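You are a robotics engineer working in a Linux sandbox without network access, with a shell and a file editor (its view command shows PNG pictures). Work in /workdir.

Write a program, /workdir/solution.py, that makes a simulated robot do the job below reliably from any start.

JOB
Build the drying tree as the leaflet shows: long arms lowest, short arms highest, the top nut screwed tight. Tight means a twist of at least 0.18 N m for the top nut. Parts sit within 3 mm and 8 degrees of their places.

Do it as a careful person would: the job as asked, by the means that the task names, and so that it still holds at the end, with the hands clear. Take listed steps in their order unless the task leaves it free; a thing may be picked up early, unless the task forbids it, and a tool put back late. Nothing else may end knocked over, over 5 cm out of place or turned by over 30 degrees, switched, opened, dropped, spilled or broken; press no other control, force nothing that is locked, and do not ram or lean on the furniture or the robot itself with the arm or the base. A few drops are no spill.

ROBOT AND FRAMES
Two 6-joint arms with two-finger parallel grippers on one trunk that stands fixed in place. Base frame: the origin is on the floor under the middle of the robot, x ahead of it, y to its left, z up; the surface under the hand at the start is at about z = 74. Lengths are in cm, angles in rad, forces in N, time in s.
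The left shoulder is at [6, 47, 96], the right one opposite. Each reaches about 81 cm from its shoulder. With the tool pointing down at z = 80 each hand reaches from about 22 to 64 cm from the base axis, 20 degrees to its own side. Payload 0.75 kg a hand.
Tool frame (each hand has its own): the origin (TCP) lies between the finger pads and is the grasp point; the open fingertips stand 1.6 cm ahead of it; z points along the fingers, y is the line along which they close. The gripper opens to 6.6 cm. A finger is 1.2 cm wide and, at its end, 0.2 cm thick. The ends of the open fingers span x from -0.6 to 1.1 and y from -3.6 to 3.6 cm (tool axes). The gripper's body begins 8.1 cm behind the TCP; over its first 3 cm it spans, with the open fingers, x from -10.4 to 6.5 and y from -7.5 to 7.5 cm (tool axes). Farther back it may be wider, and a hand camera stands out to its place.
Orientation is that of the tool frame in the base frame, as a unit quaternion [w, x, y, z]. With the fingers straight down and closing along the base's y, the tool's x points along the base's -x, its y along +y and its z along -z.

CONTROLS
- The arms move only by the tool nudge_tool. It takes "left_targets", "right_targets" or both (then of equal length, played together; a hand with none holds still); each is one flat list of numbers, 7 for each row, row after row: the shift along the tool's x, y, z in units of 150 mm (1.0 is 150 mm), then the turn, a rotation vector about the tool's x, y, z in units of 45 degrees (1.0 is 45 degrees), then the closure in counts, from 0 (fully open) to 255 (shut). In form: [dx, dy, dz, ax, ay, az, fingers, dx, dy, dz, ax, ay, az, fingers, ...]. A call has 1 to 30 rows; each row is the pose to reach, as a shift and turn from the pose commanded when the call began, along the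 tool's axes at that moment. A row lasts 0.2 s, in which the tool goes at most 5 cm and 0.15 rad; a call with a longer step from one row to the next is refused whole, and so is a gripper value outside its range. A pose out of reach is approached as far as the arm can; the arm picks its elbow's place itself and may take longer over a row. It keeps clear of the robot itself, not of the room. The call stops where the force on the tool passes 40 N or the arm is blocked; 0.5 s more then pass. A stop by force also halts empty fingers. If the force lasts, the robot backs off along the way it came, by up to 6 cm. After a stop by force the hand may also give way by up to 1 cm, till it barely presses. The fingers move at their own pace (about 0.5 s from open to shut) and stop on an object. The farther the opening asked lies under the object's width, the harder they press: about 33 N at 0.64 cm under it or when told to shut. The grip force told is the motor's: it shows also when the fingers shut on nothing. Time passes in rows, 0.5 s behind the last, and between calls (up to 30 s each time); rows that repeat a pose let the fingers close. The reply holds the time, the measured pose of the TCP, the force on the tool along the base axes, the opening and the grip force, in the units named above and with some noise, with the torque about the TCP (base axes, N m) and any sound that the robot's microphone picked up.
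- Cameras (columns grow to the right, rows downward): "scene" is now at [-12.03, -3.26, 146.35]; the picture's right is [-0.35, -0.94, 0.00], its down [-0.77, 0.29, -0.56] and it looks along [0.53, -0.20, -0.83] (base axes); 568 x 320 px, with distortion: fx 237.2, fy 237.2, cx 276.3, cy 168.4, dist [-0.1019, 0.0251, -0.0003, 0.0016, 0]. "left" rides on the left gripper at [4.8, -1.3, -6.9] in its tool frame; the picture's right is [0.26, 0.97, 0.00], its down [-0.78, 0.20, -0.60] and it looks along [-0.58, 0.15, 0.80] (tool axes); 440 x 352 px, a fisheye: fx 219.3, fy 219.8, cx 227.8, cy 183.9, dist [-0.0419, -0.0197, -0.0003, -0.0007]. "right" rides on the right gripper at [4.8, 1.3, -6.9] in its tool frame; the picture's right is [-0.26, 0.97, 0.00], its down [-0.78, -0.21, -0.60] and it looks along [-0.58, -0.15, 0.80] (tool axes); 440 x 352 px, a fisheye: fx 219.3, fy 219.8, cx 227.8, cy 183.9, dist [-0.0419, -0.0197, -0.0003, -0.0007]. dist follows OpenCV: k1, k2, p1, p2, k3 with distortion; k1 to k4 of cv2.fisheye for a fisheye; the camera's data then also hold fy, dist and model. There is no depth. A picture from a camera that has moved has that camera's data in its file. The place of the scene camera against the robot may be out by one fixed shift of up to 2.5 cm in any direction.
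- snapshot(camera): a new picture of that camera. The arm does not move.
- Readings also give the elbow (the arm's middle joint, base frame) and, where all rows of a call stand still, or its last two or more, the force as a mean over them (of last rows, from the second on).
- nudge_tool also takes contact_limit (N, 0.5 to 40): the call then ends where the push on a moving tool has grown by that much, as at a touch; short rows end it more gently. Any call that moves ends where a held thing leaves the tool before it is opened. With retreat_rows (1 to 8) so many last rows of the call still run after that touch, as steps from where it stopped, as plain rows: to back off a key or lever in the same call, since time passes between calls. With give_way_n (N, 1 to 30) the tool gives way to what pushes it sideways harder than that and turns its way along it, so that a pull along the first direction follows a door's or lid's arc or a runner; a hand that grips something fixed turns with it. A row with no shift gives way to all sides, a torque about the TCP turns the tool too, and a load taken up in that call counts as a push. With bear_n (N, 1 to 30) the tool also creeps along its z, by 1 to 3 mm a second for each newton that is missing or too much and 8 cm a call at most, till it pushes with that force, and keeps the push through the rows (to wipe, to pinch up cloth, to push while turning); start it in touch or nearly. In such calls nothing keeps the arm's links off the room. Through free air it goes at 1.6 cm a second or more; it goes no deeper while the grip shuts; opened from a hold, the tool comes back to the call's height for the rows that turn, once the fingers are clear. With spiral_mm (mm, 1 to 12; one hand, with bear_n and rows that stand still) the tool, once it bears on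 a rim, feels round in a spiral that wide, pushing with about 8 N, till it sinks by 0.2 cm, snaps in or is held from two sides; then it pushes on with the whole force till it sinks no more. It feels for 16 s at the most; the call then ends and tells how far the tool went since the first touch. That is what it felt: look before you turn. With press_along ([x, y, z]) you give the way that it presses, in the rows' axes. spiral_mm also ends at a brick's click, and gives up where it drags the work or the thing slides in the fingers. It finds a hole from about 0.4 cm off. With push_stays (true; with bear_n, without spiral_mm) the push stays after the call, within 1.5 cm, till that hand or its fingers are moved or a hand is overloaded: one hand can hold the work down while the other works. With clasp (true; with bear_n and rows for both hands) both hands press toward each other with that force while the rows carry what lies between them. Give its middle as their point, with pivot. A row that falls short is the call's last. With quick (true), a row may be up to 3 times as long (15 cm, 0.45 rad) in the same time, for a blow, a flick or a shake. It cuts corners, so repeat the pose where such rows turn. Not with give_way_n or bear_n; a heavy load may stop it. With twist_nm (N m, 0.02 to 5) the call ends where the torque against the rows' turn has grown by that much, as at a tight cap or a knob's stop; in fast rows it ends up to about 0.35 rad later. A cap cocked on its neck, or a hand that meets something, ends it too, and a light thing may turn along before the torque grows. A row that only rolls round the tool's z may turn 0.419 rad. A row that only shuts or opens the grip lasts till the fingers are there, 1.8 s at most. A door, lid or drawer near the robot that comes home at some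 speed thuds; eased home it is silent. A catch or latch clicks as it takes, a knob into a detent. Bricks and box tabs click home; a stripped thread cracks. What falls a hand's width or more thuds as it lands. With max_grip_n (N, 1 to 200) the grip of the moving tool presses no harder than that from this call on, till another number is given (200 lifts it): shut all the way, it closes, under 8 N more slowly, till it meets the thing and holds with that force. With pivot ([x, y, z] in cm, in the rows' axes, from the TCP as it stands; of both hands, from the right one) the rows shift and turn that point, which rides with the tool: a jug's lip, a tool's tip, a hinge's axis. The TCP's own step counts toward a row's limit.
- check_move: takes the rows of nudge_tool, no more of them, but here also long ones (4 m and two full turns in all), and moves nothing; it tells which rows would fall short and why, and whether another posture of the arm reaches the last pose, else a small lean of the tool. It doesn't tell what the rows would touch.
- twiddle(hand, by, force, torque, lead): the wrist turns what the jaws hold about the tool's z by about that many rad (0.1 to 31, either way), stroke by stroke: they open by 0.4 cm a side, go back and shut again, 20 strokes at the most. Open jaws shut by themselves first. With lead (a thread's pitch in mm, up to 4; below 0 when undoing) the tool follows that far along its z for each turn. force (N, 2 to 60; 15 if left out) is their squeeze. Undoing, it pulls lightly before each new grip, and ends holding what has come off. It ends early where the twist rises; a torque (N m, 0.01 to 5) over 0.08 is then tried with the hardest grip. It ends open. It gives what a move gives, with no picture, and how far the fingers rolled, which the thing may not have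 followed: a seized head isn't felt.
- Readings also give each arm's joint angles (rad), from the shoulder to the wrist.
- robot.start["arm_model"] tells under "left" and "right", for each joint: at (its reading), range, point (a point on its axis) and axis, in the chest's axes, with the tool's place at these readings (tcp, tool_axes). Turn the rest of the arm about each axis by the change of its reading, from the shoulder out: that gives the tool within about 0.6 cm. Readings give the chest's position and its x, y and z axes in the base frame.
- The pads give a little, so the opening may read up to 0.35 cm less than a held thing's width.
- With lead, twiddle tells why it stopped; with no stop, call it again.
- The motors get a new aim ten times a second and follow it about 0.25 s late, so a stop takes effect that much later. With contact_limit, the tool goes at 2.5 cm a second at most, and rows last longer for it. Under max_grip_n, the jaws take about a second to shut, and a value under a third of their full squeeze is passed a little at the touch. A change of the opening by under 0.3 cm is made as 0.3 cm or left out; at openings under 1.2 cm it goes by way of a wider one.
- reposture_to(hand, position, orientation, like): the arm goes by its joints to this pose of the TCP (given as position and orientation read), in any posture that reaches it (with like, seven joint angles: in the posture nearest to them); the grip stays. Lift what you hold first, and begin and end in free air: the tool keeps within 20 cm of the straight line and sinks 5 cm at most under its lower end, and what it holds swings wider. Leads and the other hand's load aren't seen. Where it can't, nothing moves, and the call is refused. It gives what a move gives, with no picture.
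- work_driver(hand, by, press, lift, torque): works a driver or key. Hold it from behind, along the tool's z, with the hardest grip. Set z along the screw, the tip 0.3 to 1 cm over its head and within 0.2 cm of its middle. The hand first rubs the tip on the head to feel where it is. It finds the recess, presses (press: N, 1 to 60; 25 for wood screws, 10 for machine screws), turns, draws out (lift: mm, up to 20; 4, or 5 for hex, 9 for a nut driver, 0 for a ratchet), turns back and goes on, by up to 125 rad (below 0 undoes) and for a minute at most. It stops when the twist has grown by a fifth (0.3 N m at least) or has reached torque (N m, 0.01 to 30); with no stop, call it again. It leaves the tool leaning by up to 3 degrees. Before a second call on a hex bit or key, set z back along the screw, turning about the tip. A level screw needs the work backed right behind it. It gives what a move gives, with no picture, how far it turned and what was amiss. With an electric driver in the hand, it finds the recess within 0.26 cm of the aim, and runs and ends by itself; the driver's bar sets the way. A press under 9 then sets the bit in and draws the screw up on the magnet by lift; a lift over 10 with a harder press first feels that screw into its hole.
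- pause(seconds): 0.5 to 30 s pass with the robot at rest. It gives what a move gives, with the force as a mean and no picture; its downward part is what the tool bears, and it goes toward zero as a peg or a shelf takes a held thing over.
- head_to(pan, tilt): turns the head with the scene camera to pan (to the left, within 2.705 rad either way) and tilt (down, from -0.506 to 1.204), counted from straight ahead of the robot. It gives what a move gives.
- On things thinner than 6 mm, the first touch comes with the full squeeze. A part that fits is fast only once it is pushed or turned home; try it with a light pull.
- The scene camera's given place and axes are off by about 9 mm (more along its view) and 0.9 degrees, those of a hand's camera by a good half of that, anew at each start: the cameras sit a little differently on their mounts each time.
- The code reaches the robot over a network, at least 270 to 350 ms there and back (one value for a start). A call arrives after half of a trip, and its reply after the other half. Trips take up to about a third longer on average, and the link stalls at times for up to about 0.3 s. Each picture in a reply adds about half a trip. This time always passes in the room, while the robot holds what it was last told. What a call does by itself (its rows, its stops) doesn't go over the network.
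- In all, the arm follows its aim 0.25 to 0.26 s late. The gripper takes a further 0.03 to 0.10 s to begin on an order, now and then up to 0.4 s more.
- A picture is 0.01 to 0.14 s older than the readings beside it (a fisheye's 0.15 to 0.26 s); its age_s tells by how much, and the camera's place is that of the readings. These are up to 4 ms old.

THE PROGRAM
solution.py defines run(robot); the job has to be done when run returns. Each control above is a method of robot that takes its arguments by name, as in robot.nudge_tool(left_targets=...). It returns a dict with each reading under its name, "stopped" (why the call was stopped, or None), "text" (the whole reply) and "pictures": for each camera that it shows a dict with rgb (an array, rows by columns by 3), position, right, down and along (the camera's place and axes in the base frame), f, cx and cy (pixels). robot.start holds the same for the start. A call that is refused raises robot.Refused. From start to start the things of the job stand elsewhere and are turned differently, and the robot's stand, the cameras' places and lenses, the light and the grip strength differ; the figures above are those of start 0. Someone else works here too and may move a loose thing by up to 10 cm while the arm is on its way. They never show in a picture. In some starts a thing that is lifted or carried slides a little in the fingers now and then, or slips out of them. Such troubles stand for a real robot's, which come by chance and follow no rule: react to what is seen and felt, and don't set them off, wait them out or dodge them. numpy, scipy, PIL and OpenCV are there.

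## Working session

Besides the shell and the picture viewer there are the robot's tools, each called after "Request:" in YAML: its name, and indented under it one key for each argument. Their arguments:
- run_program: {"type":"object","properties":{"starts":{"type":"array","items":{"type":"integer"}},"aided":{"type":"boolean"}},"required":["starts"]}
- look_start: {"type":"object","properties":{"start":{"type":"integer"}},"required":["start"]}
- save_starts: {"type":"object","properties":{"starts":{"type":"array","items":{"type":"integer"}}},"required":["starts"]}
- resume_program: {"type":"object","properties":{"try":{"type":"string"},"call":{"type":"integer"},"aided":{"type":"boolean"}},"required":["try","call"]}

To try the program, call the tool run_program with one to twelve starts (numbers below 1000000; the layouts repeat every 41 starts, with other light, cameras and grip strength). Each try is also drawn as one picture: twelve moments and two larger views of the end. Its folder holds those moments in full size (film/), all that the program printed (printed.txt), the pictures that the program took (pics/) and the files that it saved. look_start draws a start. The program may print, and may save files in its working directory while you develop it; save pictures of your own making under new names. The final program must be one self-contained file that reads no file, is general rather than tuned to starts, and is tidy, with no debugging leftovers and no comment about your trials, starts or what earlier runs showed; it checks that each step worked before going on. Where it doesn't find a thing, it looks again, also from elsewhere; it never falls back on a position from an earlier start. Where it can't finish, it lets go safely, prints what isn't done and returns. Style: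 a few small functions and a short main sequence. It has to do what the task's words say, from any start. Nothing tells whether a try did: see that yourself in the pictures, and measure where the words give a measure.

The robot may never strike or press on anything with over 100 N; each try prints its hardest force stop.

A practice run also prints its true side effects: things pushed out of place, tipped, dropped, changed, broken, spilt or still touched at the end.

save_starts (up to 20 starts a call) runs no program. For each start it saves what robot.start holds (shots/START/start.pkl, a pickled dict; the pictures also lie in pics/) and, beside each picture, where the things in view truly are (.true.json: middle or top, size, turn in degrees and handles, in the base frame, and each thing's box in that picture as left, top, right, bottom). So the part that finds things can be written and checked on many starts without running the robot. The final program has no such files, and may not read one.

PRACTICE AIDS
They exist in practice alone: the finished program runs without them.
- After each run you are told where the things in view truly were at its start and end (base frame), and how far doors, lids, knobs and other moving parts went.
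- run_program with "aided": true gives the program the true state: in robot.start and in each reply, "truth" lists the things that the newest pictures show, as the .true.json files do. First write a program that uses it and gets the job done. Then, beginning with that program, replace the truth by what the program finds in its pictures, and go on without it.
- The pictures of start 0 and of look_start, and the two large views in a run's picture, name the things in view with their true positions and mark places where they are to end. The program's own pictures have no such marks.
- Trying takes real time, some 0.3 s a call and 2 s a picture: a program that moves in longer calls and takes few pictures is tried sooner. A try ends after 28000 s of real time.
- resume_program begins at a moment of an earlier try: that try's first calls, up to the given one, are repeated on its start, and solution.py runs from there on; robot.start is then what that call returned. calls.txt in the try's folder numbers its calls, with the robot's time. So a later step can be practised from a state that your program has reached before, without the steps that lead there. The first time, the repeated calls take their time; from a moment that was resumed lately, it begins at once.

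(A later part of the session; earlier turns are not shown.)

```bash
cd /workdir && ls && wc -l src/*.py dev/*.py && cat dev/build.sh dev/job.py dev/trace.py dev/logbot.py
```

```text
__pycache__
dev
pics
runs
shots
solution.py
src
start0
tmp
   131 src/p1_geometry.py
   118 src/p2_shapes.py
   214 src/p3_vision.py
   176 src/p4_hand.py
    90 src/p5_calibrate.py
   186 src/p6_find.py
   274 src/p7_scene.py
   112 src/p8a_grips.py
   233 src/p8b_handling.py
   279 src/p8c_planning.py
    89 src/p9_main.py
    78 dev/base0.py
    18 dev/c1.py
    16 dev/c2.py
    26 dev/c3.py
    31 dev/c4.py
    19 dev/c5.py
    63 dev/c6.py
    24 dev/c7.py
    25 dev/c8.py
    35 dev/c9.py
    21 dev/det.py
    57 dev/dims.py
    63 dev/dry.py
    12 dev/e1.py
    36 dev/e2.py
    37 dev/e3.py
    35 dev/e4.py
    17 dev/e5.py
     6 dev/e6.py
    16 dev/fake.py
    17 dev/j1.py
     8 dev/j2.py
    15 dev/j3.py
    41 dev/job.py
    63 dev/lib.py
    45 dev/logbot.py
     6 dev/maps.py
    25 dev/mont.py
     6 dev/sub.py
    18 dev/t0.py
    13 dev/t1.py
     5 dev/t2.py
    24 dev/trace.py
   132 dev/vis0.py
  2955 total
#!/bin/bash
# dev/build.sh            -> final solution ; dev/build.sh dev/x.py -> src + dev logger + scripts (their run() wins)
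cd /workdir
if [ -z "$1" ]; then cat src/p*.py > solution.py; else cat src/p*.py dev/logbot.py "$@" > solution.py; fi
python3 -m py_compile solution.py && wc -l solution.py


# ---- dev only: the whole job with a trace file
OUT = open('trace.txt', 'w')
COUNT = Counter()
def _d(A, B):
    g = screw(inverse(A) @ B); return f'{g[:3].round(2)} {np.degrees(g[3:]).round(1)}'
def _keep(**k): KEPT.update(k)
KEPT = {}
traced('find_near', lambda s, p, v, l: _keep(T=p.T), lambda o, s, p, v, l: _say(s, f'      near {p.kind} {_d(KEPT["T"], p.T)} share {p.share:.2f}'))
def _after_hold(o, s, h, v):
    g = gap(KEPT['hold'], h.hold); big = length(carry(inverse(KEPT['hold']), PAD) - carry(inverse(h.hold), PAD)) > .35 or length(g[3:]) > .08
    _say(s, f'      hold {"SLID " * bool(big)}{o} pad {(carry(inverse(h.hold), PAD) - carry(inverse(KEPT["hold"]), PAD)).round(2)} turn {np.degrees(g[3:]).round(1)} w {h.width}')
traced('check_hold', lambda s, h, v: _keep(hold=h.hold), _after_hold)
traced('take', None, lambda o, s, h, p, g, l: _say(s, f'    taken pad off {(carry(inverse(h.hold), PAD) - carry(inverse(g.hold), PAD)).round(2)} turn {np.degrees(gap(g.hold, h.hold)[3:]).round(1)} w {h.width}'))
traced('line_up', lambda s, h, b, pl, m: _keep(base=b.T), lambda o, s, h, b, pl, m: _say(s, f'    base moved {_d(KEPT["base"], b.T)} tilt {np.degrees(b.T[:2, 2]).round(1)}'))
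_dip = Hand.dip
def _counted_dip(h, goal, held, depth, *a, **k):
    COUNT['pecks'] += depth == 0.65; _dip(h, goal, held, depth, *a, **k)
    if depth > 0 and 'mouth' in KEPT: KEPT['dips'].append(screw(inverse(KEPT['mouth']) @ h.tool @ held)[:3].round(2).tolist())
Hand.dip = _counted_dip
traced('thread', lambda h, m, d: _keep(pecks=COUNT['pecks'], mouth=m, dips=[]), lambda o, h, m, d: _say(h.robot.scene, f'    thread {o} pecks {COUNT["pecks"] - KEPT["pecks"]} {KEPT["dips"]}'))
traced('slide', None, lambda o, h, g: _say(h.robot.scene, f'    slid {_d(g, h.tool @ h.hold)} F {h.force}'))
traced('height_left', None, lambda o, s, h, p, b, pl: _say(s, f'    height left {o:.2f} share {p.share:.2f}'))
traced('tighten', None, lambda o, h: _say(h.robot.scene, f'    tighten {o} twist {h.twist:.2f} w {h.width}'))
traced('recover', lambda s, t: (COUNT.update(['troubles']), mark(s)))
traced('look_again', None, lambda o, s, *a: _say(s, f'  looked again, missing {dict(missing(s.parts))}'))
traced('build', None, lambda o, s, k: s.robot.save())
LAST, PATIENCE = 21, 6
_recover = recover
def recover(s, t):
    if COUNT['troubles'] >= PATIENCE: _say(s, f'GIVING UP at {t}'); raise RuntimeError(f'too many troubles, the last: {t}')
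    _recover(s, t)
def job(scene):
    try:
        if not scene.parts: survey(scene); _say(scene, f'surveyed, missing {dict(missing(scene.parts))}')
        for kind in ORDER[len(scene.tree):LAST]: build(scene, kind)
    except Trouble as t: _say(scene, f'FAILED {t}'); print('FAILED', t)
    finally: print(len(scene.tree), 'parts', dict(COUNT))
    withdraw(scene)
def run(robot): guarded(Scene(LogRobot(robot)), job)


# ---- dev only: step trace
OUT = sys.stdout
def _tilt(T): return round(float(np.degrees(np.arccos(np.clip(-T[2, 2], -1, 1)))))
def _name(p): return f'{p.kind}@{p.middle[0]:.0f},{p.middle[1]:.0f}' + ('' if p.T[2, 2] > .95 else f'(up {p.T[2, 2]:.1f})')
def _say(scene, text):
    r = scene.robot; print(f'[{r.n}|{getattr(r, "clock", 0):.0f}s|{time.process_time():.0f}c] {text}', flush=True, file=OUT)
def traced(name, before=None, after=None):
    fn = globals()[name]
    def wrapper(*a, **k):
        if before: before(*a, **k)
        out = fn(*a, **k)
        if after: after(out, *a, **k)
        return out
    globals()[name] = wrapper
traced('take', lambda s, h, p, g, l: _say(s, f'  take {_name(p)} {h.side} tilt {_tilt(p.T @ inverse(g.hold))} w{g.width} {"fit" if g.fits else "-"} at {carry(inverse(g.hold), PAD).round(1)}'))
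traced('set_down', lambda s, h: setattr(s, 'putting', h.held), lambda o, s, h: _say(s, f'  put {_name(s.putting)}'))
traced('hand_over', None, lambda o, s, h, w: _say(s, f'  handover {o} ({len(w)} grips)'))
traced('choose_site', None, lambda o, s, f: _say(s, f'  site {screw(o)[[0, 1, 5]]} from {screw(f.T)[[0, 1, 5]]}'))
traced('drag', None, lambda o, s, f, g: _say(s, f'  dragged to {screw(f.T)[[0, 1, 5]]} goal {screw(g)[[0, 1, 5]]}'))
traced('recover', lambda s, t: _say(s, f'TROUBLE {type(t).__name__}: {t}  <{" ".join(f.name for f in traceback.extract_tb(t.__traceback__) if f.name != "wrapper")}>'))
traced('line_up', None, lambda o, s, h, b, pl, m: _say(s, f'  lined up {h.side} tilt {_tilt(h.tool)} room {h.room(h.q):.2f}'))
traced('build', lambda s, k: (mark(s), _say(s, f'{len(s.tree) + 1} {k}')))


# ---- dev only
import pickle, time, traceback, sys
np.set_printoptions(suppress=True, linewidth=200, precision=2)
class LogRobot:
    def __init__(s, r, start=None, base=0): s.r = r; s.start = start or r.start; s.Refused = r.Refused; s.log = []; s.base = base; s.states = {}; s.views = []
    def __getattr__(s, name):
        def f(**k):
            r = getattr(s.r, name)(**k); s.log.append((name, k, {**r, 'pictures': {c: {**p, 'rgb': None} for c, p in r.get('pictures', {}).items()}})); return r
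        return f
    @property
    def clock(s): return next((l[2]['clock'] for l in s.log[::-1] if 'clock' in l[2]), 0)
    @property
    def n(s): return s.base + len(s.log)
    def save(s):
        pickle.dump(s.log, open('log.pkl', 'wb')); pickle.dump(s.start, open('start.pkl', 'wb')); pickle.dump(s.states, open('states.pkl', 'wb'))
HAND_KEYS = ('offset', 'lead', 'closure', 'mount', 'white', 'vivid', 'read', 'width', 'hold', 'force', 'grip')
def state_of(scene):
    scene = getattr(scene.robot, '__dict__', {}).get('scene', scene)
    ix = lambda p: None if p is None else scene.parts.index(p)
    return dict(hands=[{**{k: getattr(h, k) for k in HAND_KEYS}, 'grip': h.grip and (h.grip.hold, h.grip.width, h.grip.fits), 'held': ix(h.held)} for h in scene.hands], parts=[(p.kind, p.T.copy()) for p in scene.parts],
                tree=[ix(p) for p in scene.tree], things=scene.things, planned=[(p.kind, p.T) for p in scene.planned[len(scene.tree):]])
def mark(scene, label=''):
    scene.robot.states[scene.robot.n] = state_of(scene)
    if label: print(f'[{scene.robot.n}] {label}')
def set_state(scene, st):
    scene.parts = [Part(k, T) for k, T in st['parts']]; scene.tree = [scene.parts[i] for i in st['tree']]; scene.things = st['things']
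    scene.planned = scene.tree + [Part(*p) for p in st.get('planned', [])]
    for h, d in zip(scene.hands, st['hands']):
        for k in HAND_KEYS: setattr(h, k, d.get(k))
        h.vivid = h.vivid or 1; h.grip = h.grip and Grip(*h.grip); h.held = None if d['held'] is None else scene.parts[d['held']]
def restored(robot, run, n):
    folder = f'/workdir/runs/{run}/'
    scene = Scene(LogRobot(robot, pickle.load(open(folder + 'start.pkl', 'rb')), n)); set_state(scene, pickle.load(open(folder + 'states.pkl', 'rb'))[n]); return scene
_look = Scene.look
def _logged_look(s, h):
    v = _look(s, h); mark(s); v.n = s.robot.n; return v
Scene.look = _logged_look
def guarded(scene, fn):
    t = time.time(); scene.robot.scene = scene
    try: fn(scene)
    except Exception: traceback.print_exc(limit=-4, file=sys.stdout)
    import resource
    mark(scene, f'end; real {time.time() - t:.0f} s, cpu {time.process_time():.0f} s, {resource.getrusage(0).ru_maxrss >> 10} MB'); scene.robot.save()
```

```bash
cd /workdir && cat src/p1_geometry.py src/p2_shapes.py
```

```text
"""Builds the drying tree: foot, dish, three storeys (post, hub, four arms) and the top nut.

Lengths are in cm and angles in rad. A pose is a 4x4 matrix in the base frame. Every part is found
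by fitting its edges in the hand cameras' pictures; every move is checked against all known parts.
"""
import itertools
from collections import Counter
from contextlib import suppress
from copy import copy
from functools import cache, cached_property, partial

import cv2
import numpy as np
from scipy import ndimage
from scipy.linalg import block_diag
from scipy.optimize import least_squares
from scipy.spatial.distance import cdist

TABLE = 74.0


class Trouble(Exception):
    """A step did not work."""


class NoWay(Trouble):
    """A move was not begun, as things stand in its way."""


class Lost(Trouble):
    """A part is not where it was thought to be."""

    def __init__(self, part, why):
        super().__init__(f"the {part.kind} {why}")
        self.part = part


# ------------------------------------------------------------------ poses and the arms' geometry

def pose(place=(0, 0, 0), turn=(0, 0, 0)):
    """The pose with this place and this rotation (a vector or a matrix)."""
    T = np.eye(4)
    T[:3, 3] = place
    T[:3, :3] = turn if np.ndim(turn) == 2 else cv2.Rodrigues(np.array(turn, float))[0]
    return T


def spin(axis, angle):
    """A turn about the x (0), y (1) or z (2) axis."""
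    T, i, j = np.eye(4), (axis + 1) % 3, (axis + 2) % 3
    T[i, i] = T[j, j] = np.cos(angle)
    T[j, i] = np.sin(angle)
    T[i, j] = -T[j, i]
    return T


def inverse(T):
    return pose(-T[:3, :3].T @ T[:3, 3], T[:3, :3].T)


def carry(T, points):
    return np.asarray(points, float) @ T[:3, :3].T + T[:3, 3]


def screw(T):
    """A pose as six numbers: its place and its rotation vector."""
    return np.r_[T[:3, 3], cv2.Rodrigues(T[:3, :3].copy())[0].ravel()]


def unscrew(x):
    return pose(x[:3], x[3:6])


def gap(A, B):
    """The shift and the turn, along the base axes, that lead from pose A to pose B."""
    return screw(pose(B[:3, 3] - A[:3, 3], B[:3, :3] @ A[:3, :3].T))


def raised(T, height):
    return pose((0, 0, height)) @ T


def length(v):
    return np.linalg.norm(v, axis=-1)


def unit(v):
    return v / (length(v)[..., None] + 1e-12)


DOWN = spin(1, np.pi)
MIRROR = {"right": np.eye(4), "left": np.diag([1.0, -1, 1, 1])}
SHOULDER, UPPER_ARM, FOREARM, HAND = pose((6, -47, 96)), pose((6, 0, 30)), pose((0, 0, 30)), pose((0, 0, 20))
JOINT_LOW = np.array([-1.6, -1.2, 0.4, -2.8, 0.3, -3.0])
JOINT_HIGH = np.array([2.2, 1.21, 2.95, 2.8, 2.15, 3.0])


def links(side, q):
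    """The poses of the elbow, the wrist and the tool at the joint angles q."""
    elbow = SHOULDER @ spin(2, q[0]) @ spin(1, q[1]) @ UPPER_ARM
    wrist = elbow @ spin(1, q[2]) @ FOREARM
    tool = wrist @ spin(2, q[3]) @ spin(1, q[4]) @ spin(2, q[5]) @ HAND
    return [MIRROR[side] @ T @ MIRROR[side] for T in (elbow, wrist, tool)]


def tool_at(side, q):
    return links(side, q)[2]


def joints_for(side, T):
    """The joint angles for a tool pose; the arm is left stretched where the pose is too far."""
    T = MIRROR[side] @ T @ MIRROR[side]
    wrist = T[:3, 3] - HAND[2, 3] * T[:3, 2] - SHOULDER[:3, 3]
    upper, fore, crank = length(UPPER_ARM[:3, 3]), FOREARM[2, 3], np.arctan2(UPPER_ARM[0, 3], UPPER_ARM[2, 3])
    bend = np.arccos(np.clip((wrist @ wrist - upper ** 2 - fore ** 2) / (2 * upper * fore), -1, 1))
    waist = np.arctan2(wrist[1], wrist[0])
    lean = np.arctan2(length(wrist[:2]), wrist[2]) - np.arctan2(fore * np.sin(bend), upper + fore * np.cos(bend))
    M = (spin(2, waist) @ spin(1, lean + bend)).T @ T
    return np.array([waist, lean - crank, bend + crank, np.arctan2(M[1, 2], M[0, 2]),
                     np.arccos(np.clip(M[2, 2], -1, 1)), np.arctan2(M[2, 1], -M[2, 0])])


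def jacobian(side, q, held=np.eye(4)):
    """How a pose that rides with the tool moves with each joint (6 x 6, base axes)."""
    T = tool_at(side, q) @ held
    return np.array([gap(T, tool_at(side, q + step) @ held) for step in np.eye(6) * 1e-4]).T / 1e-4


def looking(place, heading, pitch=0.0, roll=0.0):
    """A downward tool pose whose camera faces the heading; pitch lifts its gaze."""
    return pose(place) @ spin(2, heading) @ spin(1, -pitch) @ spin(0, roll) @ DOWN


# ------------------------------------------------------------------ the shapes of the parts

def ring(radius, corners=32):
    angles = (np.arange(corners) + 0.5) * 2 * np.pi / corners
    return np.c_[np.cos(angles), np.sin(angles)] * radius / np.cos(np.pi / corners)


def square(long, wide=None, middle=(0, 0)):
    return np.array([[1, 1], [-1, 1], [-1, -1], [1, -1]]) * [long / 2, (wide or long) / 2] + middle


def layer(height, outline):
    return np.c_[outline, np.full(len(outline), height)]


UP = np.array([0.0, 0, 1])
SLABS = np.array([spin(2, k * np.pi / 8)[:3, 0] for k in range(8)] + [UP])


class Shape:
    """Convex solids, each a stack of (height, outline), and the rims of hollows in the first one.

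    A solid's bulk is where its slabs cross. Its edges are sampled: place, direction and the two faces.
    """

    def __init__(self, colour, solids, hollows=(), turns=4):
        self.colour, self.turns = colour, turns
        solids = [[layer(*level) for level in solid] for solid in solids]
        spans = [np.vstack(solid) @ SLABS.T for solid in solids]
        self.low, self.high = np.array([s.min(0) for s in spans]), np.array([s.max(0) for s in spans])
        edges = [(*edge, k) for k, solid in enumerate(solids) for edge in self.edges_of(solid)]
        for rim in (layer(*hollow) for hollow in hollows):
            edges += [(a, b, UP, unit(np.cross(UP, b - a)), False, 0) for a, b in zip(rim, np.roll(rim, -1, 0))]
        samples = [(a + (b - a) * (i + 0.5) / n, unit(b - a), *rest) for a, b, *rest in edges
                   for n in [max(1, round(length(b - a) / 0.25))] for i in range(n)]
        self.points, self.along, self.face, self.next_face, self.rounded, self.solid = map(np.array, zip(*samples))
        self.middle = (self.points.min(0) + self.points.max(0)) / 2
        self.inner = np.array([np.vstack(solid).mean(0) for solid in solids])
        self.skin = self.points[np.unique(np.round(self.points / 0.9), axis=0, return_index=True)[1]]

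    @staticmethod
    def edges_of(layers):
        sides = [unit(np.cross(np.roll(a, -1, 0) - a, b - a)) for a, b in zip(layers, layers[1:])]
        caps = np.tile(UP, (len(layers[0]), 1))
        for corners, below, above in zip(layers, [-caps] + sides, sides + [caps]):
            yield from zip(corners, np.roll(corners, -1, 0), below, above, (below * above).sum(1) > 0.6)
        for a, b, side in zip(layers, layers[1:], sides):
            yield from zip(a, b, np.roll(side, 1, 0), side, itertools.repeat(len(a) > 8))


def column(outline, bottom, top):
    return [(bottom, outline), (top, outline)]


def arm_shape(long):
    """Its origin is where the peg leaves the bar; the bar runs along x. Rounded edges look a little slimmer."""
    return Shape("wood", [column(square(long - 0.08, 1.12, (long / 2 - 0.6, 0)), 0.04, 1.16),
                          [(-1.8, square(0.55))] + column(square(0.9), -1.55, 0.04),
                          column(square(0.92, 0.88, (long - 1.1, 0)), 1.16, 2.07)], turns=1)


HOLES = [spin(2, k * np.pi / 2) @ pose((2.06, 0, 2.0)) for k in range(4)]
SHAPES = {
    "foot": Shape("dark", [column(ring(8, 64), 0, 0.9) + [(1.2, ring(7.7, 64))], column(ring(1.3), 1.2, 3.0), column(square(1.2), 3.0, 5.8)]),
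    "dish": Shape("green", [[(0, ring(6.6, 64)), (1.4, ring(7.1, 64))]],
                  [(1.4, ring(6.4, 64)), (1.7, ring(1.8)), (1.7, ring(1.35))], turns=0),
    "post": Shape("pale", [column(ring(1.3), 0, 7.5), column(square(1.2), 7.5, 12.3)]),
    "top post": Shape("metal", [column(ring(1.3), 0, 7.5), column(square(1.16), 7.5, 9.55), column(ring(0.4, 16), 9.55, 10.9)]),
    "hub": Shape("green", [column(ring(2.95, 8), 0, 2.0)],
                 [(2.0, square(1.24))] + [(2.0, square(0.93, 0.93, hole[:2, 3])) for hole in HOLES]),
    "nut": Shape("green", [column(ring(1.15), 0, 1.95), column(ring(1.7), 1.95, 3.15) + [(3.7, ring(1.2))]], turns=0),
    "long arm": arm_shape(18.6), "medium arm": arm_shape(15.6), "short arm": arm_shape(12.6),
}
ARMS = ["long arm", "medium arm", "short arm"]
ORDER = ["foot", "dish", "post", "hub", *["long arm"] * 4, "post", "hub", *["medium arm"] * 4,
         "top post", "hub", *["short arm"] * 4, "nut"]


class Part:
    def __init__(self, kind, T):
        self.kind, self.shape, self.T = kind, SHAPES[kind], T

    @property
    def middle(self):
        return carry(self.T, self.shape.middle)

    @property
    def skin(self):
        return carry(self.T, self.shape.skin)


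class Bulk:
    """The space that some parts take up."""

    def __init__(self, parts):
        self.axes, self.low, self.high = np.zeros((0, 9, 3)), np.zeros((0, 9)), np.zeros((0, 9))
        for part in parts:
            axes = SLABS @ part.T[:3, :3].T
            self.axes = np.r_[self.axes, [axes] * len(part.shape.low)]
            self.low = np.r_[self.low, part.shape.low + axes @ part.T[:3, 3]]
            self.high = np.r_[self.high, part.shape.high + axes @ part.T[:3, 3]]

    def across(self, points):
        return (points @ self.axes.reshape(-1, 3).T).reshape(len(points), *self.low.shape)

    def distance(self, points):
        """How far at least each point is from the nearest solid; below zero it is inside."""
        at = self.across(points)
        return np.maximum(self.low - at, at - self.high).max(2).min(1, initial=99)

    def hides(self, points, eye, margin):
        """Which solid, grown by the margin, stands between which point and the eye."""
        at = self.across(points)
        way = self.across(eye[None]) - at + 1e-9
        first, second = (self.low - margin - at) / way, (self.high + margin - at) / way
        return np.minimum(first, second).max(2).clip(0) < np.maximum(first, second).min(2).clip(None, 1)
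```

```bash
cd /workdir && cat src/p3_vision.py src/p4_hand.py
```

```text
# ------------------------------------------------------------------ pictures

FINGER_OUTLINE = np.array([[2.2, 3.5, -5.4], [1.517, 1.638, -1.65], [0.91, 0, 1.745],
                           [-0.091, -0.048, 1.582], [-2.033, 0.502, -3.65], [-3.2, 0.85, -7]])


def camera_pose(picture):
    u, _, v = np.linalg.svd(np.c_[picture["right"], picture["down"], picture["along"]])
    return pose(picture["position"], u @ v)


def pick_out(image, pixels):
    pixels = np.asarray(pixels, np.float32)
    flat = np.r_[pixels.reshape(-1, 2), np.zeros((-pixels[..., 0].size % 1024 + 1024, 2), np.float32)].reshape(-1, 1024, 2)
    values = cv2.remap(image, flat, None, cv2.INTER_LINEAR).reshape(-1, *image.shape[2:])
    return values[:pixels[..., 0].size].reshape(pixels.shape[:-1] + image.shape[2:])


def ramp(value, start, end):
    return np.clip((value - start) / (end - start), 0, 1)


class View:
    """One picture of a hand's fisheye camera, with the pose that it was taken from."""

    def __init__(self, picture, hand, balls=()):
        self.hand, self.width, self.balls = hand, hand.width, balls
        self.read = joints_for(hand.side, camera_pose(picture) @ inverse(hand.stated_mount))
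        self.rgb = cv2.GaussianBlur(picture["rgb"].astype(np.float32), (0, 0), 0.6)
        self.focus, self.centre = np.array([picture["f"], picture["fy"]]), np.array([picture["cx"], picture["cy"]])
        self.bend = np.array(picture["dist"], float)
        self.place()

    def place(self):
        self.T = tool_at(self.hand.side, self.read + self.hand.offset) @ self.hand.mount

    @property
    def eye(self):
        return self.T[:3, 3]

    def project(self, points, T=None):
        x, y, z = np.moveaxis(carry(inverse(self.T if T is None else T), points), -1, 0)
        off = np.hypot(x, y) + 1e-9
        angle = np.minimum(np.arctan2(off, z), 1.5)
        scale = angle * np.polyval(np.r_[self.bend[::-1], 1], angle * angle) / off
        return np.stack([x * scale, y * scale], -1) * self.focus + self.centre

    def onto(self, pixels, height):
        """Where the rays through some pixels meet a level plane."""
        flat = cv2.fisheye.undistortPoints(((pixels - self.centre) / self.focus)[None], np.eye(3), self.bend)[0]
        rays = layer(1, flat) @ self.T[:3, :3].T
        return self.eye + rays * ((height - self.eye[2]) / np.minimum(rays[:, 2], -1e-3))[:, None]

    def fingers(self, steps=12):
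        """The outlines of the two fingers in the tool's frame."""
        outline = np.vstack([np.linspace(a, b, steps) for a, b in zip(FINGER_OUTLINE, FINGER_OUTLINE[1:])])
        return [(outline + [0, self.width / 2, 0]) * [1, sign, 1] for sign in (1, -1)]

    @cached_property
    def clear(self):
        """1 where the picture shows the room, 0 where it shows the robot or nothing."""
        rows, columns = np.indices(self.rgb.shape[:2])
        clear = np.uint8(np.hypot(columns - self.centre[0], rows - self.centre[1]) < 0.97 * self.focus[0])
        for outline, sign in zip(self.fingers(), (1, -1)):
            outline = np.r_[outline, np.linspace([-3.2, 6 * sign, -8], [2.2, 9 * sign, -6], 8)]
            cv2.fillPoly(clear, [np.int32(self.project(outline, self.hand.mount).round())], 0)
        for *middle, radius in self.balls:
            size = self.focus[0] * (radius + 0.25) / max(length(middle - self.eye), radius)
            cv2.circle(clear, np.int32(self.project(middle)), int(size), 0, -1)
        return cv2.erode(clear, np.ones((5, 5)), borderValue=0).astype(np.float32)

    def without(self, parts):
        """The same picture with some parts masked out."""
        view = copy(self)
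        view.clear = self.clear.copy()
        for part in parts:
            piece = part.shape.solid * 100 + (part.shape.points[:, 0] // 3 if "arm" in part.kind else 0)
            for k in np.unique(piece):
                outline = cv2.convexHull(np.int32(self.project(carry(part.T, part.shape.points[piece == k])).round()))
                cv2.drawContours(view.clear, [outline], 0, 0, -1)
                cv2.drawContours(view.clear, [outline], 0, 0, 5)
        return view

    def riding(self):
        """The same picture, placed in the tool's frame."""
        view = self.without([])
        view.T = self.hand.mount
        return view

    @cached_property
    def colours(self):
        """How well each pixel fits each colour, judged against the colour of the table."""
        red, green, blue = np.moveaxis(np.log((self.rgb + 8) / (self.hand.white + 8)), -1, 0)
        warm, leafy, light = (red - blue) / self.hand.vivid, (green - (red + blue) / 2) / self.hand.vivid, (red + green + blue) / 3
        maps = {"green": ramp(leafy - 0.12 * warm.clip(0), 0.08, 0.18),
                "wood": ramp(warm, 0.24, 0.42) * ramp(light, -1.6, -1.2) * ramp(leafy, 0, 0.04),
                "rack": ramp(warm, 0.16, 0.3) * ramp(light, -0.5, -0.8) * ramp(leafy, 0.02, -0.01)}
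        grey = 1 - np.maximum.reduce(list(maps.values()))
        maps.update(dark=grey * ramp(light, -0.3, -0.5), pale=grey * ramp(light, -0.9, -0.6), black=grey * ramp(light, -1.0, -1.2))
        maps["metal"] = np.maximum(maps["pale"], 0.8 * (1 - maps["wood"]) * (1 - maps["black"]))  # it mirrors what is near
        maps["foreign"] = np.maximum(ramp(warm, 0.05, 0.12), ramp(light, -0.35, -0.55))
        maps["mesh"] = ramp(cv2.GaussianBlur(abs(light - cv2.GaussianBlur(light, (0, 0), 2)).clip(0, 0.06), (0, 0), 3), 0.012, 0.025)
        return {name: np.uint8(255 * share) for name, share in maps.items()}

    def shows(self, colour, pixels):
        return pick_out(self.colours[colour], pixels) / 255


# ------------------------------------------------------------------ fitting parts to pictures

def outline_of(part, view, others=()):
    """The edge samples that the camera sees: place, outward normal, direction, and whether it is a silhouette."""
    shape, eye = part.shape, carry(inverse(part.T), view.eye)
    sight = eye - shape.points
    front, next_front = (sight * shape.face).sum(1) > 0, (sight * shape.next_face).sum(1) > 0
    seen = np.flatnonzero(np.where(shape.rounded, front != next_front, front | next_front))
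    normal = unit(np.cross(sight[seen], shape.along[seen]))
    normal *= np.sign((normal * (shape.face + shape.next_face)[seen]).sum(1))[:, None]
    points, turn = carry(part.T, shape.points[seen]), part.T[:3, :3].T
    hidden = Bulk([part]).hides(points, view.eye, -0.02)
    hidden[np.arange(len(seen)), shape.solid[seen]] = False
    keep = ~hidden.any(1) & (pick_out(view.clear, view.project(points)) > 0.99)
    keep[keep] = ~Bulk([other for other in others if other is not part]).hides(points[keep], view.eye, 0.05).any(1)
    return points[keep], normal[keep] @ turn, shape.along[seen][keep] @ turn, (front != next_front)[seen][keep]


def edges_near(part, view, others, reach):
    """Looks for the part's edges within so many pixels: samples, normals, misses (cm), pixels per cm, trust."""
    points, normal, along, silhouette = outline_of(part, view, others)
    pixels = view.project(points)
    outward = (view.project(points + 0.01 * normal) - pixels) / 0.01
    steps = np.arange(-reach - 2, reach + 2.1, 0.5)
    line = pixels[:, None] + steps[:, None] * unit(outward)[:, None]
    aside = unit(view.project(points + 0.01 * along) - pixels)[:, None]
    profile = sum(pick_out(view.rgb, line + k * aside) for k in (-1, 0, 1)) / 3
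    slope = length(profile[:, 2:] - profile[:, :-2])
    before, peak, after = slope[:, 2:-4], slope[:, 3:-3], slope[:, 4:-2]
    own = view.shows("pale" if part.kind == "foot" else part.shape.colour, line)
    if part.kind == "foot":
        own = np.where((carry(inverse(part.T), points)[:, 2] > 1.1)[:, None], own, view.shows("dark", line))
    inside, outside = own[:, 1:-7], own[:, 7:-1] * silhouette[:, None]
    score = (np.sqrt(peak) * (peak >= before) * (peak >= after) * np.exp(-0.7 * (steps[4:-4] / reach) ** 2)
             * (0.1 + inside) * (1 - 0.5 * outside))
    best = np.arange(len(points)), score.argmax(1)
    found = steps[4:-4][best[1]] + 0.25 * (before - after)[best] / np.minimum((before - 2 * peak + after)[best], -1e-6)
    trust = ramp(peak[best], 3, 14) * inside[best] * (score[best] > 0)
    return points, normal, found / length(outward), length(outward), trust


def leeway(shift, turn, axes=np.eye(3)):
    """How far a pose may be off along and about some axes, as a covariance in the base frame."""
    spread = np.kron(np.eye(2), axes) * np.r_[np.broadcast_to(shift, 3), np.broadcast_to(turn, 3)]
    return spread @ spread.T


def tied(parts, about, together):
    """The leeway of some parts that move about a point nearly as one."""
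    levers = np.vstack([np.eye(6) - np.kron([[0, 1], [0, 0]], np.cross(np.eye(3), part.middle - about)) for part in parts])
    return levers @ together @ levers.T + block_diag(*[leeway(0.03, 0.015)] * len(parts))


def nudged(T, about, step):
    return pose(about + step[:3], step[3:]) @ pose(-about) @ T


def fit(parts, views, part_leeway, view_leeway, others=(), reaches=(6, 4, 2.5, 1.5, 1.5)):
    """Moves parts and views within their leeway till the edges agree; gives how the views were moved."""
    prior = np.linalg.inv(block_diag(*part_leeway, *(view_leeway or [leeway(1e-4, 1e-5)] * len(views))))
    moved = np.zeros(len(prior))
    for reach in reaches:
        terms = []
        for (i, part), (j, view) in itertools.product(enumerate(parts), enumerate(views, len(parts))):
            points, normal, miss, scale, trust = edges_near(part, view, others, reach)
            rows = np.c_[normal, np.cross(points - part.middle, normal), -normal, -np.cross(points - view.eye, normal)]
            terms.append((np.r_[6 * i:6 * i + 6, 6 * j:6 * j + 6], rows * scale[:, None], miss * scale, trust))
        step = np.zeros(len(prior))
        for softness in (reach, reach / 2, reach / 3, reach / 4):
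            matrix, pull = prior.copy(), -prior @ moved
            for index, rows, miss, trust in terms:
                weighted = rows.T * (trust / (1 + ((miss - rows @ step[index]) / softness) ** 2))
                matrix[np.ix_(index, index)] += weighted @ rows
                pull[index] += weighted @ miss
            step = np.linalg.solve(matrix, pull)
        moved += step
        for thing, about, its_step in zip([*parts, *views], [p.middle for p in parts] + [v.eye for v in views],
                                          step.reshape(-1, 6)):
            thing.T = nudged(thing.T, about, its_step)
    return moved[6 * len(parts):]


def support(part, views, others=()):
    """How many of the part's edge samples the pictures bear out, and how many they should show."""
    sightings = [edges_near(part, view, others, 1.5) for view in views]
    return (sum((trust * ramp(abs(miss * scale), 1.4, 0.7)).sum() for _, _, miss, scale, trust in sightings),
            sum(len(sighting[0]) for sighting in sightings))


def refit(part, views, its_leeway, others=(), guesses=()):
    """Fits one part to the pictures, from other guesses too if they hardly bear it out; tells whether they then do."""
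    def tried(T):
        trial = Part(part.kind, T)
        fit([trial], views, [its_leeway], [], others, (9, 6, 4, 2.5, 1.5, 1.5))
        good, seen = support(trial, views, others)
        return good - 0.35 * seen, good / max(seen, 40), trial.T

    others = [other for other in others if other is not part]
    merit, part.share, T = tried(part.T)
    if part.share < 0.65:
        _, part.share, T = max([(merit + 5 * len(views), part.share, T), *map(tried, guesses)], key=lambda result: result[0])
    if part.share > 0.42:
        part.T = T
    return part.share > 0.42


# ------------------------------------------------------------------ moving a hand

OPEN = 6.6
FRICTION = np.array([5.5, 8, 8, 3, 2, 6]) * 1e-3  # how far each joint's aim leads it before it slides
STIFFNESS = np.array([43, 265, 227, 10.4, 37.1, 10.4])  # N m per rad


def beads(xs, ys, zs, radius):
    return [(x, y, z, radius) for x in xs for y in ys for z in zs]


FINGER = np.array(beads((0.2, 0.62), [0.22], [1.35], 0.32) + beads((0.0, 0.85), [0.4], [0.6], 0.45)
                  + beads((-0.3, 1.1), [0.65], [-0.4], 0.6) + beads((-0.6, 0.45, 1.5), [1.05], [-1.6], 0.8)
                  + beads((-0.9, 0.5, 1.9), [1.5], [-3.1], 1.1) + beads((-1.6, 0.35, 2.3), [1.7], (-5, -7), 1.45))
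BODY = np.array(beads((-5, -7.5, -10), (-1.2, 1.2), (-11, -13), 2.3) + beads((-0.7, 1.7), np.linspace(-6.2, 6.2, 7), [-9.3], 2.0)
                + beads([-1], (-1, 1), (-12.5, -16), 3.8) + [(4.7, 1.3, -8.5, 2.5), (3.5, 0, -11.5, 2.5)])


def gripper_balls(width):
    """The right gripper in its tool's frame, as balls (x, y, z, radius)."""
    finger = FINGER + [0, width / 2, 0, 0]
    return np.r_[finger, finger * [1, -1, 1, 1], BODY]


class Hand:
    """One arm with its gripper and camera. Joint angles are true ones: the readings plus an offset."""

    def __init__(self, robot, side):
        self.robot, self.side, self.shoulder = robot, side, (MIRROR[side] @ SHOULDER)[:3, 3]
        self.offset, self.lead = np.zeros(6), np.zeros(6)
        self.closure, self.held, self.hold, self.grip = 0, None, None, None
        self.note(robot.start)
        self.stated_mount = inverse(tool_at(side, self.read)) @ camera_pose(robot.start["pictures"][side])
        self.mount, self.white, self.vivid = self.stated_mount, None, None
        self.blank = View(robot.start["pictures"][side], self)  # shows what the open fingers hide

    def note(self, reply):
        w, *v = unit(np.array(reply[self.side + "_orientation"], float))
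        turn = unit(np.array(v)) * 2 * np.arctan2(length(v), w)
        self.read = joints_for(self.side, pose(reply[self.side + "_position"], turn))
        self.width = reply[self.side + "_grip_width"]
        self.force = np.array(reply.get(self.side + "_mean force", reply[self.side + "_force"]))
        self.reply = reply
        if self.held:
            self.held.T = self.tool @ self.hold

    @property
    def q(self):
        return self.read + self.offset

    @property
    def tool(self):
        return tool_at(self.side, self.q)

    def room(self, q):
        """How far the joints are from their nearest limit in a posture; below zero it is out of reach."""
        return min((q - self.offset - JOINT_LOW).min(), (JOINT_HIGH - q + self.offset).min())

    def balls(self, q=None, width=None):
        """The arm as balls: its gripper, then seven from the wrist on and five from the elbow on."""
        elbow, wrist, tool = links(self.side, self.q if q is None else q)
        gripper = gripper_balls(width or self.width) @ MIRROR[self.side]
        limbs = np.r_[np.linspace(wrist[:3, 3], elbow[:3, 3], 7, endpoint=False),
                      np.linspace(elbow[:3, 3], self.shoulder, 5)]
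        return np.r_[np.c_[carry(tool, gripper[:, :3]), gripper[:, 3]], np.c_[limbs, np.full(12, 4.5)]]

    def play(self, aims, pressing=False, **options):
        """Sends joint aims, one a row. Unless it presses, a joint that has slid is taken to be led by its friction."""
        back, before = inverse(tool_at(self.side, self.read + self.lead)), self.q
        units = np.repeat([15, np.pi / 4], 3)
        rows = [np.r_[screw(back @ tool_at(self.side, aim - self.offset)) / units, self.closure] for aim in aims]
        try:
            reply = self.robot.nudge_tool(**{self.side + "_targets": np.ravel(rows).tolist()}, **options)
        except self.robot.Refused as refusal:
            raise Trouble(f"a move of the {self.side} hand was refused: {refusal}") from None
        self.note(reply)
        self.lead = np.zeros(6) if reply["stopped"] else aims[-1] - self.q
        if not (pressing or reply["stopped"]):
            moved = self.q - before
            self.lead = np.where(abs(moved) > 0.008, FRICTION * np.sign(moved), self.lead.clip(-FRICTION, FRICTION))
        if self.held and abs(self.width - self.grip.width) > 0.45:
            part, self.held = self.held, None
            raise Lost(part, f"has slipped from the {self.side} hand")
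        return not reply["stopped"]

    def follow(self, path, speed=3.5):
        """Runs along a list of postures at so many cm a row, starting and ending gently."""
        path = np.array([self.q + self.lead, *path])
        fine = np.vstack([np.linspace(a, b, 20, endpoint=False) for a, b in zip(path, path[1:])] + [path[-1:]])
        tools = [tool_at(self.side, q) for q in fine]
        steps = np.array([gap(A, B) for A, B in zip(tools, tools[1:])])
        rows = np.r_[0, np.cumsum(np.maximum.reduce([length(steps[:, :3]) / speed, length(steps[:, 3:]) / 0.12,
                                                      abs(np.diff(fine, axis=0)).max(1) / 0.14]) + 1e-9)]
        calls = int(rows[-1] // 20) + 1
        share = rows[-1] / calls
        ease = np.minimum(np.minimum(*np.array([[1], [-1]]) * np.arange(int(share) + 3) + [[1], [int(share) + 3]]), 3)
        for call in range(calls):
            at = share * (call + np.cumsum(ease) / ease.sum()) if share > 1 else [share / 2, share]
            aims = np.array([np.interp(at, rows, joint) for joint in fine.T]).T
            moved = aims[-1] - aims[max(len(aims) - 4, 0)]
            push = FRICTION * np.tanh(moved / 0.004)
            if not self.play([*(aims + push), aims[-1] + push]):
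                raise Trouble(f"the {self.side} hand was stopped: {self.reply['stopped']}")

    def shift(self, path, push=0.0, **options):
        """A small move along some postures, with the joints' friction taken up first so that they start together."""
        change = path[-1] - self.q
        lead = np.where(abs(change) > 5e-4, FRICTION * np.sign(change), self.lead.clip(-FRICTION, FRICTION) / 2)
        return self.play([q + lead + push for q in (*path, path[-1])], **options)

    def glide(self, goal, held=np.eye(4), speed=0.5, **options):
        """Takes a pose that rides with the tool straight to the goal, at so many cm a row."""
        start = self.tool @ held
        way = gap(start, goal)
        rows = int(np.clip(max(length(way[:3]) / speed, length(way[3:]) / 0.05), 2, 28))
        poses = [nudged(start, start[:3, 3], way * (k + 1) / rows) for k in range(rows)]
        path = [joints_for(self.side, T @ inverse(held)) for T in poses]
        if min(map(self.room, path)) < -0.04:
            raise Trouble(f"the {self.side} hand cannot reach so far")
        return self.shift(path, **options)

    def correction(self, goal, held):
        """The change of the shoulder's and the wrist's joints that gives a riding pose the goal's place and heading."""
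        change, joints, axes = np.zeros(6), [1, 3, 4, 5], [0, 1, 2, 5]
        for _ in range(2):
            miss = gap(tool_at(self.side, self.q + change) @ held, goal)
            change[joints] += np.linalg.solve(jacobian(self.side, self.q + change, held)[np.ix_(axes, joints)], miss[axes])
        return change

    def settle(self, goal, held):
        """Takes up what a move has left between a riding pose and its goal."""
        for _ in range(4):
            miss = gap(self.tool @ held, goal)
            if abs(miss[2]) < 0.13 and length(miss[:2]) < 0.2:
                break
            self.shift(np.linspace(self.q, self.q + self.correction(goal, held), 4)[1:])

    def dip(self, goal, held, depth, lead=0.013, wiggle=0.0):
        """Sets the wrist for a riding pose to pass through the goal, and takes it to some depth by the shoulder alone.

        The other joints are left to their friction, which would bend the way if they moved.
        """
        change = self.correction(goal, held)
        turn = self.correction(goal @ spin(2, wiggle), held) - change
        drop = change[1] + depth / -jacobian(self.side, self.q, held)[2, 1]
        wrist, shoulder = self.q + change * [0, 0, 0, 1, 1, 1], np.eye(6)[1]
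        shares = [(0, 0), (0.4, 0), (0.7, 0), (1, 0)] + ([(1, 1), (1, -1), (1, 0)] if wiggle else []) + [(1, 0)]
        self.play([wrist + shoulder * (drop * part + lead * np.sign(drop)) + turn * way for part, way in shares], pressing=True)

    def effort(self, force, held):
        """How far the joints' aims must lead them for a riding point to push with a force."""
        return jacobian(self.side, self.q, held)[:3].T @ force / 100 / STIFFNESS

    def relax(self):
        self.play(np.linspace(self.q + self.lead, self.q, 5)[1:], pressing=True)

    def roll(self, change, **options):
        """Turns the tool about its own z; tells whether nothing stopped it."""
        start, step = self.q + self.lead, np.eye(6)[5] * MIRROR[self.side][1, 1] * change
        shares = np.linspace(0, 1, int(abs(change) / 0.4) + 2)[1:]
        return self.play([start + step * share for share in (*shares, 1, 1)], pressing=True, **options)

    @property
    def rolled(self):
        return self.q[5] * MIRROR[self.side][1, 1]

    @property
    def twist(self):
        """The torque with which the tool turns about its z, with the wrist's friction."""
        return -self.tool[:3, 2] @ self.reply[self.side + "_torque"]

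    def jaws(self, width, **options):
        self.closure = float(np.clip(255 * (1 - width / OPEN), 0, 255))
        self.play([self.q + self.lead] * 5, pressing=True, **options)
```

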